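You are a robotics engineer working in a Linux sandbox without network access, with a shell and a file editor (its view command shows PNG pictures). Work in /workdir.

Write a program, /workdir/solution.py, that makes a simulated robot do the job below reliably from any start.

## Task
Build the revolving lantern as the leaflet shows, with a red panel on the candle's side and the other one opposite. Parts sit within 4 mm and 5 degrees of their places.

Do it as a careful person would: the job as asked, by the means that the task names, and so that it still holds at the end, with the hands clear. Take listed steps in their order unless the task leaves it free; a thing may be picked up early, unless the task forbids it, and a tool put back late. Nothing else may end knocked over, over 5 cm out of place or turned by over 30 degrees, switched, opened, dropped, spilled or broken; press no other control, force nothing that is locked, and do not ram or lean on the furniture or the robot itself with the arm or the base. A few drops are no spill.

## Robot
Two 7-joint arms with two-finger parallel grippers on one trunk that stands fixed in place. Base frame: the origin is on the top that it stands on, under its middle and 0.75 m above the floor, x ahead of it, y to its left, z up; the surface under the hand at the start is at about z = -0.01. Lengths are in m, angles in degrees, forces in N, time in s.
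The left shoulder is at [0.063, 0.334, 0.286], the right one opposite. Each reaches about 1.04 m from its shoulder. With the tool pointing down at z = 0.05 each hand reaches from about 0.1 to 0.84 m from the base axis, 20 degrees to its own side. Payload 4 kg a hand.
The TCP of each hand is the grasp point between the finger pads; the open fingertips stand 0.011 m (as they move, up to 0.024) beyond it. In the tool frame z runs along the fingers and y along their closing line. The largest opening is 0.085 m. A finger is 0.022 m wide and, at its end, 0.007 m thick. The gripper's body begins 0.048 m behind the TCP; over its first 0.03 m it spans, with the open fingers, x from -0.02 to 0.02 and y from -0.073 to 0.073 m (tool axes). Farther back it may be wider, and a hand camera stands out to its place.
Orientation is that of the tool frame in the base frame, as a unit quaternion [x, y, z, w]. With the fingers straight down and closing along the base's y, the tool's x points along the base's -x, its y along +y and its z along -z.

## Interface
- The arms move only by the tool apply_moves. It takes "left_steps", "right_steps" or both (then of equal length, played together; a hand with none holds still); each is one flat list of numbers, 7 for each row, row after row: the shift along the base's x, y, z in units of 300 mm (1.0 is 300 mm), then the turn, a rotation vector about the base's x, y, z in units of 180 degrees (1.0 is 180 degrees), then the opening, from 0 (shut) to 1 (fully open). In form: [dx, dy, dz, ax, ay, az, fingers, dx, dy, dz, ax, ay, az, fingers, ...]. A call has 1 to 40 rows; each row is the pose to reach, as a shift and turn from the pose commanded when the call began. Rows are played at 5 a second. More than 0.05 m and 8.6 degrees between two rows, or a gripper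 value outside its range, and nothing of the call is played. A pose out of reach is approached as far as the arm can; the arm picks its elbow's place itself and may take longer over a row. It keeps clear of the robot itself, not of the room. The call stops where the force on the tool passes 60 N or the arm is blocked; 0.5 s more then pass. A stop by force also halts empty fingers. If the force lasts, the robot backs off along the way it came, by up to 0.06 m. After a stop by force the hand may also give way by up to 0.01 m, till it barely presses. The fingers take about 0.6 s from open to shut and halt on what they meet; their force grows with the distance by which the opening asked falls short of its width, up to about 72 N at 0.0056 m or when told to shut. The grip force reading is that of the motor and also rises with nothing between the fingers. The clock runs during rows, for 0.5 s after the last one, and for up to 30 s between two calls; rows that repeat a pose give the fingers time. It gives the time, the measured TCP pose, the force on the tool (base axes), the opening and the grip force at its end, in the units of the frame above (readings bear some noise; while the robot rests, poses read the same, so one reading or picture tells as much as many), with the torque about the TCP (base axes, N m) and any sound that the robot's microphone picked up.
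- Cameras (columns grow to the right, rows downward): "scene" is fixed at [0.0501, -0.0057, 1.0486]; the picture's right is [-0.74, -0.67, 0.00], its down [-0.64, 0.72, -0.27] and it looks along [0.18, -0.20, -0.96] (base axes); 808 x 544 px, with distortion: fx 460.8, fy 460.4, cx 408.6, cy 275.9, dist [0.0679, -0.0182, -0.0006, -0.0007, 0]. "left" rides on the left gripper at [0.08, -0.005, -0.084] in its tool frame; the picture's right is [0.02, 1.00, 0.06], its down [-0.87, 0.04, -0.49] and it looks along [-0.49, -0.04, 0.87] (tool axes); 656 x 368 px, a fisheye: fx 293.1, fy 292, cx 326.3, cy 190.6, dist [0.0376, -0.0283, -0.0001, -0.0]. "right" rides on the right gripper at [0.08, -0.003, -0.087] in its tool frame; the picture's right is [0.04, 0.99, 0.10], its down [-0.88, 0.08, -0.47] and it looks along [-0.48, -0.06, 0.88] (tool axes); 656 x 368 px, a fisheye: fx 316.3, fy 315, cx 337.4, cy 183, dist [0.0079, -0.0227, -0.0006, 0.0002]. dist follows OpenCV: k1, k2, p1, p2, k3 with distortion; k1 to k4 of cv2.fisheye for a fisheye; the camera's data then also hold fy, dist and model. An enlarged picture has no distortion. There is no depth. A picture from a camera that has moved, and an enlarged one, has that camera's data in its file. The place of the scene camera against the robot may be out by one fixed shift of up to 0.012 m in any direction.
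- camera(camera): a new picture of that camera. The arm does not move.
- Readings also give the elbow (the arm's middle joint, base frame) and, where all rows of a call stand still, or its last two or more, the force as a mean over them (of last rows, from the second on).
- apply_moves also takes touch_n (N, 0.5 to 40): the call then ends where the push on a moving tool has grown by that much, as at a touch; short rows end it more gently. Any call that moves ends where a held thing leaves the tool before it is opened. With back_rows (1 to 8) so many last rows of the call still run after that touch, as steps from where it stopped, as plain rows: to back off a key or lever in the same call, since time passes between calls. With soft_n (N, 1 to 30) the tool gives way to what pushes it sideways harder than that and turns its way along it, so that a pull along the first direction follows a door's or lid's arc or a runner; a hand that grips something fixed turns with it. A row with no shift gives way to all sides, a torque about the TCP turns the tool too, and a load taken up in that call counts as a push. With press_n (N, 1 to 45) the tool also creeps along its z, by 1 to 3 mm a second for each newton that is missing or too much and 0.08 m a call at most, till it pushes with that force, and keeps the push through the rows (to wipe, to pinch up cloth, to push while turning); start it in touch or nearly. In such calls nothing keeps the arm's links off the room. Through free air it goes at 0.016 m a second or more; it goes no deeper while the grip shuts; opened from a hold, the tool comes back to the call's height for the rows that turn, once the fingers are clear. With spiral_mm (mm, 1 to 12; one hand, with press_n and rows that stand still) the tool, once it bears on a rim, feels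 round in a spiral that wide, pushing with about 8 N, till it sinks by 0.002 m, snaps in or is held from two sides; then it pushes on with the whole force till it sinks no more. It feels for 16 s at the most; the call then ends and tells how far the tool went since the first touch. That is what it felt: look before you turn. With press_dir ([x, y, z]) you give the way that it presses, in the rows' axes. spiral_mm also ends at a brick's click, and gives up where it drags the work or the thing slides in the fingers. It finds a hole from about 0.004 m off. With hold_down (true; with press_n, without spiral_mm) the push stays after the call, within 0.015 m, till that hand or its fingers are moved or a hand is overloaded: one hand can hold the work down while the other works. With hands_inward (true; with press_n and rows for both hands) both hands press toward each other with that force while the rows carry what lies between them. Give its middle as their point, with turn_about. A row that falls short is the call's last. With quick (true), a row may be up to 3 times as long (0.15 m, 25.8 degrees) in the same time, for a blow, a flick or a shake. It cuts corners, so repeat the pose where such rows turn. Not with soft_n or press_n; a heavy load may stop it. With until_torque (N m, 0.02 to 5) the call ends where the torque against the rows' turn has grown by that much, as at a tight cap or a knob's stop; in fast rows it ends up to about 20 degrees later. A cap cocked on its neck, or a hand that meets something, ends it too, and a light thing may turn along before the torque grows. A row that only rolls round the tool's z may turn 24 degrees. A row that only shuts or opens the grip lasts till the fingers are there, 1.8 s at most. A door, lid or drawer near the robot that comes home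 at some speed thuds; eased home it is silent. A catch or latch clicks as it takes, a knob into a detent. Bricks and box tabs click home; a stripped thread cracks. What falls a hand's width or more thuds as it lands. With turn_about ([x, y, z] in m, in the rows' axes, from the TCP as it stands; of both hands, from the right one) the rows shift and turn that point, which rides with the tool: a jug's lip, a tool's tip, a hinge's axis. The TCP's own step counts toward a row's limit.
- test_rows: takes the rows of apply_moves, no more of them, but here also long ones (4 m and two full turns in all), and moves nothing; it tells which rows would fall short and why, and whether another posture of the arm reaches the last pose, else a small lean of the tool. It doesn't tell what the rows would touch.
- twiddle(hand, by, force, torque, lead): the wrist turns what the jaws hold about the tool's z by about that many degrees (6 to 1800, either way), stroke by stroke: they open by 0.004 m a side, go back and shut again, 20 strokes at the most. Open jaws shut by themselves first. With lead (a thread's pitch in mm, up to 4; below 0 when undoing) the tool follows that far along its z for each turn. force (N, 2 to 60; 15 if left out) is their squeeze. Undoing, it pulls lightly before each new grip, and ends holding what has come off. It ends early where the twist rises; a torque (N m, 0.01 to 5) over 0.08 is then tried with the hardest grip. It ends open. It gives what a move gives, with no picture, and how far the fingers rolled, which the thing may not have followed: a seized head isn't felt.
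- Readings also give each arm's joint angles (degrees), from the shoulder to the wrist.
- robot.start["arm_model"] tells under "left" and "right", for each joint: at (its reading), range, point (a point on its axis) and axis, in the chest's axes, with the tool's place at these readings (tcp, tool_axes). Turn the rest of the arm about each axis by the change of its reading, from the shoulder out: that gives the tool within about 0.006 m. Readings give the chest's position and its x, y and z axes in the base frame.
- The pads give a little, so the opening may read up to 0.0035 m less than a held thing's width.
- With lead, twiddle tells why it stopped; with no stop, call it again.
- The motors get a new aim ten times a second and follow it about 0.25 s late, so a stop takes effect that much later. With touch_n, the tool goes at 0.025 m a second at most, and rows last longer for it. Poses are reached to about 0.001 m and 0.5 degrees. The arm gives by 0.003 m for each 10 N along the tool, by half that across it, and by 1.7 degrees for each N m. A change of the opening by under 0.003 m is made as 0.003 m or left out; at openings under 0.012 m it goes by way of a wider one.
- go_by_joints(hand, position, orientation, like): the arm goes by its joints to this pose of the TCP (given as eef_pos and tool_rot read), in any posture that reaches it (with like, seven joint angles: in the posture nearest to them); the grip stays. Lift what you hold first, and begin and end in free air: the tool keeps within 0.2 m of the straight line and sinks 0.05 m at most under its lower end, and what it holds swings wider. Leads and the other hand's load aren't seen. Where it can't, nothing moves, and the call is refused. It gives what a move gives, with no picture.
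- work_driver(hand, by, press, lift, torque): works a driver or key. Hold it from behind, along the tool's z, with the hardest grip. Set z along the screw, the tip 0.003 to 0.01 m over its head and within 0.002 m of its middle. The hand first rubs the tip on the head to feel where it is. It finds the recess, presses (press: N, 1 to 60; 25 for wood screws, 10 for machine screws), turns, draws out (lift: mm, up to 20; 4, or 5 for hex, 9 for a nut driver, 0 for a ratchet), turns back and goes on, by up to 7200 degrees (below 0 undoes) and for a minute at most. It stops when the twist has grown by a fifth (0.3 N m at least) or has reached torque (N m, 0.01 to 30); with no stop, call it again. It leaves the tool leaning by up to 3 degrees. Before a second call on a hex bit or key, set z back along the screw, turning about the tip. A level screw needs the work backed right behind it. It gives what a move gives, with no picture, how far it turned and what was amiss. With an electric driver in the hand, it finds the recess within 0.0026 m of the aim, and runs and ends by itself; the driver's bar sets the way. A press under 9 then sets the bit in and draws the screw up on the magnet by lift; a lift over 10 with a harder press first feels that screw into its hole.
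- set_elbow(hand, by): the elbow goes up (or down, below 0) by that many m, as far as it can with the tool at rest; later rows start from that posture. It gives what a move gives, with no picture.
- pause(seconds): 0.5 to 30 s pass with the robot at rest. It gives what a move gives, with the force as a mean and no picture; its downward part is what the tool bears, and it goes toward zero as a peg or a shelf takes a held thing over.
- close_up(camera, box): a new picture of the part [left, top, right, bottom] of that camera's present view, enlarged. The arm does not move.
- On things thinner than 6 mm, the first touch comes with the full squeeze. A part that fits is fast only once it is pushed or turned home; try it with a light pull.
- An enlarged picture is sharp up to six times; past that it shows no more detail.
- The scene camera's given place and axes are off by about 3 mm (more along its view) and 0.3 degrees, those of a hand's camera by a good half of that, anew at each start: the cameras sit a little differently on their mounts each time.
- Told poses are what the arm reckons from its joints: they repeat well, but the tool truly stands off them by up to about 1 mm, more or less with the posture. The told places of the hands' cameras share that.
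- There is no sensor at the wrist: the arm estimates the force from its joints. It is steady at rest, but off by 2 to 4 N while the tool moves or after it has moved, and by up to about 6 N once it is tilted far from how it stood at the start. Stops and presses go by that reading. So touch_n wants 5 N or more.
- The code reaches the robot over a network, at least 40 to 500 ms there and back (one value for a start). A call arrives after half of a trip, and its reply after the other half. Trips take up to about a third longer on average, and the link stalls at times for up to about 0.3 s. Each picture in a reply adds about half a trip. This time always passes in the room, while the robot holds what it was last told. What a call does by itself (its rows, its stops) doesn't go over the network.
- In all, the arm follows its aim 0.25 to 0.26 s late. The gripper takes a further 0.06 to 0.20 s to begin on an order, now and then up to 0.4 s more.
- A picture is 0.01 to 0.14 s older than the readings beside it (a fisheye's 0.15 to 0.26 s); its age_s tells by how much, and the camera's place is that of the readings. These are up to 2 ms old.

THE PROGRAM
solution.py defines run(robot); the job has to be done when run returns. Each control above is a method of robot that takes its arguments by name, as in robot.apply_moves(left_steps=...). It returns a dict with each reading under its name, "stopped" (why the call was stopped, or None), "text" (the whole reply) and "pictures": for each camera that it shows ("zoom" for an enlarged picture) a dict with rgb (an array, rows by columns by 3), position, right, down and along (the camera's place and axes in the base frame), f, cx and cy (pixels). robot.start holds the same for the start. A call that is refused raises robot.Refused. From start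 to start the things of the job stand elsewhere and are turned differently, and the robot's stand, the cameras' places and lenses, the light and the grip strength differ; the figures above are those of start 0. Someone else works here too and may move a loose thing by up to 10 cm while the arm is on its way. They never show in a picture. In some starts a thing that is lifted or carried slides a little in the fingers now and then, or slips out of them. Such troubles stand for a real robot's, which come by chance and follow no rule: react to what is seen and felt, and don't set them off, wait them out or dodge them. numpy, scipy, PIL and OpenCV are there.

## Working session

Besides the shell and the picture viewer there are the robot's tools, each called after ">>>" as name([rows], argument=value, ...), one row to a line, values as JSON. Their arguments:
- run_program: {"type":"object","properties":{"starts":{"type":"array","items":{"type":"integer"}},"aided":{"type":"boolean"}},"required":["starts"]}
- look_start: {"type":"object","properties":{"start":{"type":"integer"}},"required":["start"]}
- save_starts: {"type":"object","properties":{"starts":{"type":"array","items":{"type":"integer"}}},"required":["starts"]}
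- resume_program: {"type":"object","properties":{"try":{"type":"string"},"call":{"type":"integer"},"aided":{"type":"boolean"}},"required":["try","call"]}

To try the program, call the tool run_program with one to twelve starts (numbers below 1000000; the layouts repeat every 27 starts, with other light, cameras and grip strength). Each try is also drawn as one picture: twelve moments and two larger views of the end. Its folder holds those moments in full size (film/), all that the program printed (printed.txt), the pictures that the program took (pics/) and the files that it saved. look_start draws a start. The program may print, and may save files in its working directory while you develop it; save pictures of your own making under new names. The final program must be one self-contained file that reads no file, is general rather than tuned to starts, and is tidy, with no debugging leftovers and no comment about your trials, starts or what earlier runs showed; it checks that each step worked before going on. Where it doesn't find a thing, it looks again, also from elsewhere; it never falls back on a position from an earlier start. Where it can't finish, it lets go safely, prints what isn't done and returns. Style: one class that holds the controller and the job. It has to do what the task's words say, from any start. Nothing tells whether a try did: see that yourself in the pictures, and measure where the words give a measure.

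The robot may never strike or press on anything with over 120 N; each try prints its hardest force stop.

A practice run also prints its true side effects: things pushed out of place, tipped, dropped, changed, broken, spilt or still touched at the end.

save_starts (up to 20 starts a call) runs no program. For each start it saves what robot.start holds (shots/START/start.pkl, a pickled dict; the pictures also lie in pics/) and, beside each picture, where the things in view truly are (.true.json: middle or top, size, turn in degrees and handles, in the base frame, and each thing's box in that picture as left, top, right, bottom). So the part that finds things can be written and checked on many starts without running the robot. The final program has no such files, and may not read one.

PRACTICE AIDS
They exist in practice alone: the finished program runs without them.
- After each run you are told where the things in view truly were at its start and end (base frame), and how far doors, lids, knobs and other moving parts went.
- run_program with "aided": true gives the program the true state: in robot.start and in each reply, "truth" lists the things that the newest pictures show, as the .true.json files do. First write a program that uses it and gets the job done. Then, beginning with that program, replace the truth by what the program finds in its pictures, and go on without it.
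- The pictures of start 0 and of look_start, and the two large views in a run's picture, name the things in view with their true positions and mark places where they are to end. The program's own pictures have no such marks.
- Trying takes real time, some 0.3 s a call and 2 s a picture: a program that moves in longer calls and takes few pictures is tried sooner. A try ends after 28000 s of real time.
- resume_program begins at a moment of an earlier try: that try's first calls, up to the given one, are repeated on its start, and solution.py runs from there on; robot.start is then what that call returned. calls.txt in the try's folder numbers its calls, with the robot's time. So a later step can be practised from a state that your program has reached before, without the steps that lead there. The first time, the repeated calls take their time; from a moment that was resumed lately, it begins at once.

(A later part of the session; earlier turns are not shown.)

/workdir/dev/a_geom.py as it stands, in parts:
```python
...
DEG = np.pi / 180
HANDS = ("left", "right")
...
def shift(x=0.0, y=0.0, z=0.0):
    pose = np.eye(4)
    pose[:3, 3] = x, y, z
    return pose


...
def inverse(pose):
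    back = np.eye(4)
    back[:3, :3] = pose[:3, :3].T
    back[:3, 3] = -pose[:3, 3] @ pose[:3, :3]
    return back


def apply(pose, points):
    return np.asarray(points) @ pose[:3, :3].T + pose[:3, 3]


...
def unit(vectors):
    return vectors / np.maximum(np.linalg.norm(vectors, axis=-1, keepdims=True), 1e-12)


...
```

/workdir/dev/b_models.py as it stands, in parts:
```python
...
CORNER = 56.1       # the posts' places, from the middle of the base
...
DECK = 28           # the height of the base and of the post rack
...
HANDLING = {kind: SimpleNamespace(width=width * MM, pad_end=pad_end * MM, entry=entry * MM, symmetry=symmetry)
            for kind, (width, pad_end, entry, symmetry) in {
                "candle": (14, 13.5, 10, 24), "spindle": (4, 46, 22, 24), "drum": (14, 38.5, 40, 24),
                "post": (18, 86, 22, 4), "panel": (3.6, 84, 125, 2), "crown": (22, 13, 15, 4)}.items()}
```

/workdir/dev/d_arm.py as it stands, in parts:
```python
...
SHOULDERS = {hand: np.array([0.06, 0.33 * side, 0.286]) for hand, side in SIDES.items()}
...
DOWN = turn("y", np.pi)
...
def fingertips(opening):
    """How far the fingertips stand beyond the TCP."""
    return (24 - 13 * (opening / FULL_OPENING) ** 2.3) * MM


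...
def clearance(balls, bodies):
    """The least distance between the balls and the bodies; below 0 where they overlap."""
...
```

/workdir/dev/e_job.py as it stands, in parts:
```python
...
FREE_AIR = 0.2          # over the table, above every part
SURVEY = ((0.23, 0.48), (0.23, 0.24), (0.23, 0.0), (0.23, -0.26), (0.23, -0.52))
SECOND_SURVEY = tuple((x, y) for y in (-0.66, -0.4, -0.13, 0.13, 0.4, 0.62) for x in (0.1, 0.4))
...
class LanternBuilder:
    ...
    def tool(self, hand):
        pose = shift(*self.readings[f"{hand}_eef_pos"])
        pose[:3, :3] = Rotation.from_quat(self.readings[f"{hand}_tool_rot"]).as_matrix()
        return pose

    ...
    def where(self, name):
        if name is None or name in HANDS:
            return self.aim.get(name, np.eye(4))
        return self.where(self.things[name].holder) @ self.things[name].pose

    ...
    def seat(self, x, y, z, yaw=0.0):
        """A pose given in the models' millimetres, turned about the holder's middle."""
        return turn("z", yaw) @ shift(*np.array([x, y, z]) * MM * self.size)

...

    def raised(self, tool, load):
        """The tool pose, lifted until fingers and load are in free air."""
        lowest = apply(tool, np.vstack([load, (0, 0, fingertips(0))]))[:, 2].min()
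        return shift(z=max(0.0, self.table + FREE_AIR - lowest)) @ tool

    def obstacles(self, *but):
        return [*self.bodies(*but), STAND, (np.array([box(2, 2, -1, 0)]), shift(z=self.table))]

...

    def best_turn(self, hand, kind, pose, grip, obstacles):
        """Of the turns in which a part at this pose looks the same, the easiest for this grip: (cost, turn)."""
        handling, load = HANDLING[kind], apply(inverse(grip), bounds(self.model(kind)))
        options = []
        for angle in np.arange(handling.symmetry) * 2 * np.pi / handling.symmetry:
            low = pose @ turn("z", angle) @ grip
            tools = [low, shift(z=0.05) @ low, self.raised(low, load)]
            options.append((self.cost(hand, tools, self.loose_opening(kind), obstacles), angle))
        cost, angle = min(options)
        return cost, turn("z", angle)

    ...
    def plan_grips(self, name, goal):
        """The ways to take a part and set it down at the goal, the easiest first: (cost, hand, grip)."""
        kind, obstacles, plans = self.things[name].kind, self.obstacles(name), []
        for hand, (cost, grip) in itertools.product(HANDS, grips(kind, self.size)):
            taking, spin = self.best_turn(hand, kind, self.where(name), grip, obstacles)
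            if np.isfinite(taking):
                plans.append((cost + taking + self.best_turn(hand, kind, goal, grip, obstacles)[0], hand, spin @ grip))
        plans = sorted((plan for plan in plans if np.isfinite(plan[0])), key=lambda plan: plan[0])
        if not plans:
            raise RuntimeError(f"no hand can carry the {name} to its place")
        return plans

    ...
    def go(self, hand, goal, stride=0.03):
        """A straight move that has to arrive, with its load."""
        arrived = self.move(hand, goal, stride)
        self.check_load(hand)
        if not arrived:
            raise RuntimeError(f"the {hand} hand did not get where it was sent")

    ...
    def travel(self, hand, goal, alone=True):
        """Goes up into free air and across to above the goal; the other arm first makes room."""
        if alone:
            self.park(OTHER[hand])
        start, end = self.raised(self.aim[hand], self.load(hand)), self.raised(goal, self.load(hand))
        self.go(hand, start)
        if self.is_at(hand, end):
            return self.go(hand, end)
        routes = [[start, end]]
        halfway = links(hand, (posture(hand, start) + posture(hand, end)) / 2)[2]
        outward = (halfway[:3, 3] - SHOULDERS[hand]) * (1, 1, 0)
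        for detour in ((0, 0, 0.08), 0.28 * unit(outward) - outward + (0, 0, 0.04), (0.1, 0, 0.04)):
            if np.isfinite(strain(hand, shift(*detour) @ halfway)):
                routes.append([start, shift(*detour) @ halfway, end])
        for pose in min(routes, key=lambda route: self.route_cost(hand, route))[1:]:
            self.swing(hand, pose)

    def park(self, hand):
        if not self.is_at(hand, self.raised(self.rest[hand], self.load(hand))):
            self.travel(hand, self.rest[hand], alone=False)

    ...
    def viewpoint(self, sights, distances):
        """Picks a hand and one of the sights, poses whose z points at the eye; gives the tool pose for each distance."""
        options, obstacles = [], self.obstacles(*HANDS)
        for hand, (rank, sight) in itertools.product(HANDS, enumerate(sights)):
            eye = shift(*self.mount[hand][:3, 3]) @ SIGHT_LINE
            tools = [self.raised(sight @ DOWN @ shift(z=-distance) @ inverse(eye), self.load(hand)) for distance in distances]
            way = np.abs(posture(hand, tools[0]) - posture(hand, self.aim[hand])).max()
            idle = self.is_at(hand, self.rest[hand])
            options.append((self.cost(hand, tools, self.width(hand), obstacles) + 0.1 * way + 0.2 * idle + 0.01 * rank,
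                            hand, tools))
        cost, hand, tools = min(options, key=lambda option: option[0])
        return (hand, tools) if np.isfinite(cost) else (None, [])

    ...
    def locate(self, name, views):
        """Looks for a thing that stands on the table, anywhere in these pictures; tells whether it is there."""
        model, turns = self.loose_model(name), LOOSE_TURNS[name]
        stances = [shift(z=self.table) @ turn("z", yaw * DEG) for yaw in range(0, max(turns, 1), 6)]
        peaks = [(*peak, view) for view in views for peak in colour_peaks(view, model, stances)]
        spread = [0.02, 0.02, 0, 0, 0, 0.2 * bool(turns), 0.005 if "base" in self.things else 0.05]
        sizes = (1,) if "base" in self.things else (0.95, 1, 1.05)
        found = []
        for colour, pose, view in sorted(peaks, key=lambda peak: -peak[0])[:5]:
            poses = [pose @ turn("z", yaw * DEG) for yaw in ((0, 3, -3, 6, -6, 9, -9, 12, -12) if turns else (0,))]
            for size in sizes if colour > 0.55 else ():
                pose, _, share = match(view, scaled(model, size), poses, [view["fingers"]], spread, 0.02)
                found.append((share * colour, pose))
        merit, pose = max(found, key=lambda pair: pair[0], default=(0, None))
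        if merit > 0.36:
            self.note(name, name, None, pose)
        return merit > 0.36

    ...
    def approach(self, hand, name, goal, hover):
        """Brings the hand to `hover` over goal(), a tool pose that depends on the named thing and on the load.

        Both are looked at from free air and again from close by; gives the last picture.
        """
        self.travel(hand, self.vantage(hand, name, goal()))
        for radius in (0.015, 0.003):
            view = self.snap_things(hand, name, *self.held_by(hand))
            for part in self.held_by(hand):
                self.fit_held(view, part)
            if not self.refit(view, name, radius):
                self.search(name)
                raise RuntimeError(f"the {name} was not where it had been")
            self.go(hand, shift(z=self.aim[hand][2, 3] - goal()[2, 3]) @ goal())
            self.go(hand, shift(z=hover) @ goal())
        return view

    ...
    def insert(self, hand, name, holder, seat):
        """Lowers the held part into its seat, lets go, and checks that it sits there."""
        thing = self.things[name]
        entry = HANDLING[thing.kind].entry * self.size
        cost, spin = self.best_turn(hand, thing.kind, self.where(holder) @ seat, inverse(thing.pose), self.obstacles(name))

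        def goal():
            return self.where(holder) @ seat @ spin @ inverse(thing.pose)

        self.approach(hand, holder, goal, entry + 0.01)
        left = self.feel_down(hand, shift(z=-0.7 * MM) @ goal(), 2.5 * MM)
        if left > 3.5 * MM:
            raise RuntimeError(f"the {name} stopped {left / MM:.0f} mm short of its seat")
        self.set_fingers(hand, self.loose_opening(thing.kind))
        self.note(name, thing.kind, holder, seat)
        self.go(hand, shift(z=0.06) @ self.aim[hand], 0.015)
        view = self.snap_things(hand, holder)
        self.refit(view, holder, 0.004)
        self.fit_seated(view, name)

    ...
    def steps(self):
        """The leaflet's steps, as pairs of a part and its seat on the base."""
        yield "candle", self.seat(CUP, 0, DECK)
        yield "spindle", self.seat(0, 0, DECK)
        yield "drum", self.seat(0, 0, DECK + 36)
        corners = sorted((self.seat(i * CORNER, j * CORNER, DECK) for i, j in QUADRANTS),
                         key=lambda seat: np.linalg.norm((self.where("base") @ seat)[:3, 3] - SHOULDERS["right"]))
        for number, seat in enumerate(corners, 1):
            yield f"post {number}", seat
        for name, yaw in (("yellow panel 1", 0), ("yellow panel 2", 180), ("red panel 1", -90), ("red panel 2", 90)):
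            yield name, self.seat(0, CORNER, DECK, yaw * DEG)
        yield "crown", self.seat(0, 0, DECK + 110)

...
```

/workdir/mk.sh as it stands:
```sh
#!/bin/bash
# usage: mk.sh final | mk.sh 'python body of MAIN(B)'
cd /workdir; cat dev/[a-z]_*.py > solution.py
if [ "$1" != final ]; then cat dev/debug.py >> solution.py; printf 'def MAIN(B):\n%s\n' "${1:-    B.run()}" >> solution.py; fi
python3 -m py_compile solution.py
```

```bash
cd /workdir && python3 - <<'E'
s=open('dev/e_job.py').read()
s=s.replace("SURVEY = ((0.23, 0.48), (0.23, 0.24), (0.23, 0.0), (0.23, -0.26), (0.23, -0.52))","SURVEY = ((0.23, 0.42), (0.23, 0.14), (0.23, -0.14), (0.23, -0.42))")
a=s.index("    def raised(");b=s.index("    def obstacles(")
s=s[:a]+'''    def way_out(self, tool, load, *but):
        """The poses that lift fingers and load into free air: straight up, and then away from an arm's column if one is near."""
        lowest = apply(tool, np.vstack([load, (0, 0, fingertips(0))]))[:, 2].min()
        free = shift(z=max(0.0, self.table + FREE_AIR - lowest)) @ tool
        away = min(((tool[:3, 3] - shoulder) * (1, 1, 0) for shoulder in SHOULDERS.values()), key=np.linalg.norm)
        if np.linalg.norm(away) > 0.145:
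            return [free]
        heights = np.arange(self.table + FREE_AIR, self.table, -0.01)
        bodies = [(solids * (1, 1, 1, 1, 1, 1, 1) + (0, 0, 0, 0.11, 0.11, 0, 0), pose) for solids, pose in self.bodies(*HANDS, *but)]
        top = next((z for z in heights if clearance(np.array([[*tool[:2, 3], z, 0.02]]), bodies) < 0), self.table + 0.02)
        return [shift(z=max(0.0, top - lowest)) @ tool, shift(*(0.15 * unit(away) - away)) @ free]

    def raised(self, hand, tool):
        return self.way_out(tool, self.load(hand))[-1]

'''+s[b:]
s=s.replace("def best_turn(self, hand, kind, pose, grip, obstacles):","def best_turn(self, hand, name, pose, grip):")
s=s.replace('''        handling, load = HANDLING[kind], apply''','''        kind, obstacles = self.things[name].kind, self.obstacles(name)
        handling, load = HANDLING[kind], apply''')
s=s.replace('''            tools = [low, shift(z=0.05) @ low, self.raised(low, load)]
''','''            tools = [low, shift(z=0.03) @ low, *self.way_out(low, load, name)]
''')
s=s.replace("kind, obstacles, plans = self.things[name].kind, self.obstacles(name), []","kind, plans = self.things[name].kind, []")
s=s.replace("self.best_turn(hand, kind, self.where(name), grip, obstacles)","self.best_turn(hand, name, self.where(name), grip)").replace("self.best_turn(hand, kind, goal, grip, obstacles)","self.best_turn(hand, name, goal, grip)")
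s=s.replace("self.best_turn(hand, thing.kind, self.where(holder) @ seat, inverse(thing.pose), self.obstacles(name))","self.best_turn(hand, name, self.where(holder) @ seat, inverse(thing.pose))")
s=s.replace('''        start, end = self.raised(self.aim[hand], self.load(hand)), self.raised(goal, self.load(hand))
        self.go(hand, start)
''','''        for pose in self.way_out(self.aim[hand], self.load(hand)):
            self.go(hand, pose)
        start, end = self.aim[hand], self.raised(hand, goal)
''')
s=s.replace("self.raised(self.rest[hand], self.load(hand))","self.raised(hand, self.rest[hand])")
s=s.replace("self.raised(sight @ DOWN @ shift(z=-distance) @ inverse(eye), self.load(hand))","self.raised(hand, sight @ DOWN @ shift(z=-distance) @ inverse(eye))")
s=s.replace("self.raised(goal, self.load(hand))","self.raised(hand, goal)")
s=s.replace('''            self.go(hand, shift(z=self.aim[hand][2, 3] - goal()[2, 3]) @ goal())
''','''            for pose in self.way_out(shift(z=hover) @ goal(), self.load(hand))[::-1] if radius > 0.01 else ():
                self.go(hand, pose)
''')
a=s.index("        for name, yaw in ((\"yellow panel 1\"");b=s.index('        yield "crown"')
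s=s[:a]+'''        sides = {"yellow panel 1": 0, "yellow panel 2": 180, "red panel 1": -90, "red panel 2": 90}
        for name in sorted(sides, key=lambda name: -np.linalg.norm(self.where(name)[:3, 3] - SHOULDERS["right"])):
            yield name, self.seat(0, CORNER, DECK, sides[name] * DEG)
'''+s[b:]
s=s.replace("merit > 0.36","merit > 0.42")
open('dev/e_job.py','w').write(s)
E
python3 dev/plantest.py 3 5 6 12
./mk.sh '    B.survey()
    for name,seat in B.steps():
        if name=="drum":
            h=B.take(name,B.where("base")@seat);t=B.things[name];c,spin=B.best_turn(h,name,B.where("base")@seat,inverse(t.pose));g=lambda:B.where("base")@seat@spin@inverse(t.pose)
            B.approach(h,"base",g,0.05);left=B.feel_down(h,shift(z=-0.012)@g(),0.0015);z=36+(left-0.012)/B.size*1000;print("drum z",z,B.readings[h+"_force"])
            B.set_fingers(h,0.03);B.note(name,"drum","base",B.seat(0,0,DECK+z));B.go(h,shift(z=0.06)@B.aim[h]);v=B.snap_things(h,"base");B.fit_seated(v,name)
        else: B.build_in(name,seat)
    for h in HANDS: B.park(h)'
```

```text
3 ca:l12/1.9 sp:r-0/0.1 dr:l12/0.6 po:r12/0.1 po:r-0/0.0 po:r-0/0.0 po:r-0/0.0 [r-0] re:r-12/1.1 ye:r-24/1.5 ye:r-24/1.6 re:r-36/2.1 cr:r-0/0.6 13
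derived from 5
panels derived from 4
5 ca:l12/1.6 sp:l-24/3.1 dr:l-12/0.6 po:l-0/0.1 po:l-12/0.2 po:l-12/0.4 po:l-24/0.6 [r-24] re:l-0/0.6 ye:l-0/0.6 ye:l-0/0.6 re:l-0/0.3 cr:r-12/0.6 9
6 ca:l12/1.8 sp:r-0/0.4 dr:l12/0.8 po:r-24/0.6 po:l-12/0.1 po:r-0/0.0 po:r-0/0.0 [r-0] re:r-12/0.8 ye:r-36/3.0 ye:l36/3.3 re:l-46/7.1 cr:r-0/0.5 13
derived from 5
12 ca:r-24/3.1 sp:r12/3.0 dr:l-0/0.5 po:l-12/0.2 po:l12/0.3 po:l-12/0.2 po:l-0/0.1 [r12] re:r-12/1.2 ye:r-12/1.4 ye:r-12/1.5 re:l24/1.2 cr:r-0/0.6 14
```

>>> run_program(starts=[1,4,9], aided=true)

```text
start 1: the program ran to its end; ended at 172 s after 57 calls; force stops 0; side effects: none; picture: runs/015_start1/film.png
truly, at the start (base frame, m): lantern base middle [0.205, -0.021, 0.012], turned 97.0 degrees; lantern post middle [0.229, 0.381, 0.072], turned 97.0 degrees; lantern post middle [0.241, 0.183, 0.072], turned -176.0 degrees; lantern post middle [0.235, 0.282, 0.072], turned 90.0 degrees; lantern post middle [0.238, 0.233, 0.072], turned -87.0 degrees; spindle middle [0.232, 0.332, 0.045], turned -8.0 degrees; short candle middle [0.155, 0.249, 0.009], turned -16.0 degrees; fish drum middle [0.355, 0.216, 0.02], turned 6.0 degrees; red panel middle [0.397, -0.187, 0.051], turned -86.0 degrees; yellow panel middle [0.318, -0.193, 0.051], turned 94.0 degrees; yellow panel middle [0.279, -0.196, 0.051], turned -86.0 degrees; red panel middle [0.358, -0.19, 0.051], turned 94.0 degrees; lantern crown middle [0.369, -0.399, 0.013], turned 112.0 degrees; leaflet middle [0.574, 0.152, 0.123], turned -86.0 degrees; panel rack middle [0.338, -0.192, 0.005], turned -86.0 degrees; stack of craft paper middle [0.631, -0.473, -0.001], turned -107.0 degrees
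truly, at the end (base frame, m): lantern base middle [0.205, -0.021, 0.012], turned 97.0 degrees; lantern post middle [0.229, 0.381, 0.072], turned 97.0 degrees; lantern post middle [0.241, 0.183, 0.072], turned -176.0 degrees; lantern post middle [0.235, 0.282, 0.072], turned 90.0 degrees; lantern post middle [0.238, 0.233, 0.072], turned -87.0 degrees; spindle middle [0.232, 0.332, 0.045], turned -8.0 degrees; short candle middle [0.132, 0.253, 0.0], turned -95.0 degrees; fish drum middle [0.355, 0.216, 0.02], turned 6.0 degrees; red panel middle [0.397, -0.187, 0.051], turned -86.0 degrees; yellow panel middle [0.318, -0.193, 0.051], turned 94.0 degrees; yellow panel middle [0.279, -0.196, 0.051], turned -86.0 degrees; red panel middle [0.358, -0.19, 0.051], turned 94.0 degrees; lantern crown middle [0.369, -0.399, 0.013], turned 112.0 degrees; stack of craft paper middle [0.481, 0.512, -0.001], turned -113.0 degrees
the fingers did not shut on the candle as they should; trying again
the candle was not where it had been; trying again
no hand can carry the candle to its place; trying again
, in build_in
    self.persist(carry, remedy)
    ~~~~~~~~~~~~^^^^^^^^^^^^^^^
  File "solution.py", line 1126, in persist
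    return action()
  File "solution.py", line 1136, in carry
    hand = holder if holder in HANDS else self.take(name, self.where("base") @ seat)
                                          ~~~~~~~~~^^^^^^^^^^^^^^^^^^^^^^^^^^^^^^^^^
  File "solution.py", line 1090, in take
    source, plans = self.things[name], self.plan_grips(name, goal)
                                       ~~~~~~~~~~~~~~~^^^^^^^^^^^^
  File "solution.py", line 675, in plan_grips
    raise RuntimeError(f"no hand can carry the {name} to its place")
RuntimeError: no hand can carry the candle to its place

real 138 cpu 19

start 4: the program ran to its end; ended at 161 s after 84 calls; force stops 0; side effects: feast candle is still touched; picture: runs/015_start4/film.png
truly, at the start (base frame, m): lantern base middle [0.319, -0.163, 0.011], turned -105.0 degrees; lantern post middle [0.226, 0.184, 0.074], turned -6.0 degrees; lantern post middle [0.219, 0.132, 0.074], turned 82.0 degrees; lantern post middle [0.197, -0.025, 0.074], turned 82.0 degrees; lantern post middle [0.211, 0.079, 0.074], turned 85.0 degrees; spindle middle [0.204, 0.027, 0.045], turned 96.0 degrees; short candle middle [0.275, 0.339, 0.007], turned 38.0 degrees; fish drum middle [0.345, 0.255, 0.019], turned 35.0 degrees; red panel middle [0.284, -0.351, 0.052], turned 69.0 degrees; yellow panel middle [0.322, -0.366, 0.052], turned 69.0 degrees; yellow panel middle [0.363, -0.382, 0.052], turned 69.0 degrees; red panel middle [0.402, -0.397, 0.052], turned 69.0 degrees; lantern crown middle [0.372, -0.619, 0.012], turned -81.0 degrees; panel rack middle [0.343, -0.374, 0.003], turned -111.0 degrees; leaflet middle [0.601, -0.178, 0.122], turned -100.0 degrees; post rack middle [0.211, 0.079, 0.005], turned -98.0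 degrees
truly, at the end (base frame, m): lantern base middle [0.319, -0.163, 0.011], turned -105.0 degrees; lantern post middle [0.226, 0.184, 0.074], turned -6.0 degrees; lantern post middle [0.219, 0.132, 0.074], turned 82.0 degrees; lantern post middle [0.197, -0.025, 0.074], turned 82.0 degrees; lantern post middle [0.211, 0.079, 0.074], turned 85.0 degrees; spindle middle [0.204, 0.027, 0.045], turned 96.0 degrees; short candle middle [0.297, -0.163, 0.047], turned 129.0 degrees; fish drum middle [0.345, 0.255, 0.019], turned 35.0 degrees; red panel middle [0.284, -0.351, 0.052], turned 69.0 degrees; yellow panel middle [0.322, -0.366, 0.052], turned 69.0 degrees; yellow panel middle [0.363, -0.382, 0.052], turned 69.0 degrees; red panel middle [0.402, -0.397, 0.052], turned 69.0 degrees; lantern crown middle [0.372, -0.619, 0.012], turned -81.0 degrees; panel rack middle [0.343, -0.374, 0.003], turned -111.0 degrees; post rack middle [0.211, 0.079, 0.005], turned -98.0 degrees; leaflet middle [0.601, -0.178, 0.122], turned -100.0 degrees
the candle stopped 5 mm short of its seat; trying again
going straight instead: it found no way there; nothing moved
the candle stopped 17 mm short of its seat; trying again
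the candle stopped 18 mm short of its seat; trying again
seat)
          ~~~~~~~~~~^^^^^^^^^^^
  File "solution.py", line 1211, in f
    try: r=g(self,*a,**k)
           ~^^^^^^^^^^^^^
  File "solution.py", line 1144, in build_in
    self.persist(carry, remedy)
    ~~~~~~~~~~~~^^^^^^^^^^^^^^^
  File "solution.py", line 1126, in persist
    return action()
  File "solution.py", line 1137, in carry
    self.insert(hand, name, "base", seat)
    ~~~~~~~~~~~^^^^^^^^^^^^^^^^^^^^^^^^^^
  File "solution.py", line 1211, in f
    try: r=g(self,*a,**k)
           ~^^^^^^^^^^^^^
  File "solution.py", line 1114, in insert
    raise RuntimeError(f"the {name} stopped {left / MM:.0f} mm short of its seat")
RuntimeError: the candle stopped 18 mm short of its seat

real 151 cpu 16

start 9: the program ran to its end; ended at 477 s after 285 calls; force stops 0; side effects: none; picture: runs/015_start9/film.png
truly, at the start (base frame, m): lantern base middle [0.192, 0.094, 0.014], turned -113.0 degrees; lantern post middle [0.247, 0.454, 0.078], turned 84.0 degrees; lantern post middle [0.241, 0.401, 0.078], turned -100.0 degrees; lantern post middle [0.235, 0.349, 0.078], turned -95.0 degrees; lantern post middle [0.229, 0.296, 0.078], turned -4.0 degrees; spindle middle [0.223, 0.244, 0.049], turned -11.0 degrees; short candle middle [0.385, 0.24, 0.011], turned 70.0 degrees; fish drum middle [0.357, 0.296, 0.022], turned 79.0 degrees; red panel middle [0.226, -0.11, 0.055], turned 81.0 degrees; yellow panel middle [0.267, -0.116, 0.055], turned 81.0 degrees; yellow panel middle [0.351, -0.13, 0.055], turned -99.0 degrees; red panel middle [0.309, -0.123, 0.055], turned -99.0 degrees; lantern crown middle [0.305, -0.42, 0.015], turned -27.0 degrees; leaflet middle [0.548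, 0.13, 0.126], turned -95.0 degrees; panel rack middle [0.288, -0.12, 0.006], turned -99.0 degrees; post rack middle [0.235, 0.349, 0.009], turned -96.0 degrees
truly, at the end (base frame, m): lantern base middle [0.192, 0.094, 0.014], turned -113.0 degrees; lantern post middle [0.223, 0.016, 0.078], turned 157.0 degrees; lantern post middle [0.114, 0.062, 0.078], turned 157.0 degrees; lantern post middle [0.269, 0.126, 0.078], turned 157.0 degrees; lantern post middle [0.16, 0.171, 0.078], turned -23.0 degrees; spindle middle [0.192, 0.094, 0.049], turned 44.0 degrees; short candle middle [0.171, 0.102, 0.04], turned 49.0 degrees; fish drum middle [0.192, 0.093, 0.086], turned 87.0 degrees; red panel middle [0.225, -0.11, 0.055], turned 81.0 degrees; yellow panel middle [0.267, -0.116, 0.055], turned 81.0 degrees; yellow panel middle [0.214, 0.149, 0.08], turned 157.0 degrees; red panel middle [0.308, -0.123, 0.055], turned -99.0 degrees; lantern crown middle [0.305, -0.42, 0.015], turned -27.0 degrees; panel rack middle [0.288, -0.12, 0.006], turned -99.0 degrees; leaflet middle [0.548, 0.13, 0.126], turned -95.0 degrees; stack of craft paper middle [0.556, -0.4, 0.0], turned -140.0 degrees
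drum z 33.18599368902849 [1.4, 0.1, 3.1]
the red panel 2 slipped out of the right hand; trying again
p(hand, name, grip)
    ~~~~~~~~~~^^^^^^^^^^^^^^^^^^
  File "solution.py", line 1211, in f
    try: r=g(self,*a,**k)
           ~^^^^^^^^^^^^^
  File "solution.py", line 1020, in grasp
    view = self.approach(hand, thing.holder or name, lambda: self.where(name) @ grip, top + 0.015)
  File "solution.py", line 1005, in approach
    if not self.refit(view, name, radius):
           ~~~~~~~~~~^^^^^^^^^^^^^^^^^^^^
  File "solution.py", line 868, in refit
    spread = [radius / 2, radius / 2, 0.7 * MM, 0.2 * DEG, 0.2 * DEG, 5 * radius * bool(LOOSE_TURNS[name]), 0.004]
                                                                                        ~~~~~~~~~~~^^^^^^
KeyError: 'red panel 2'

real 485 cpu 43
```

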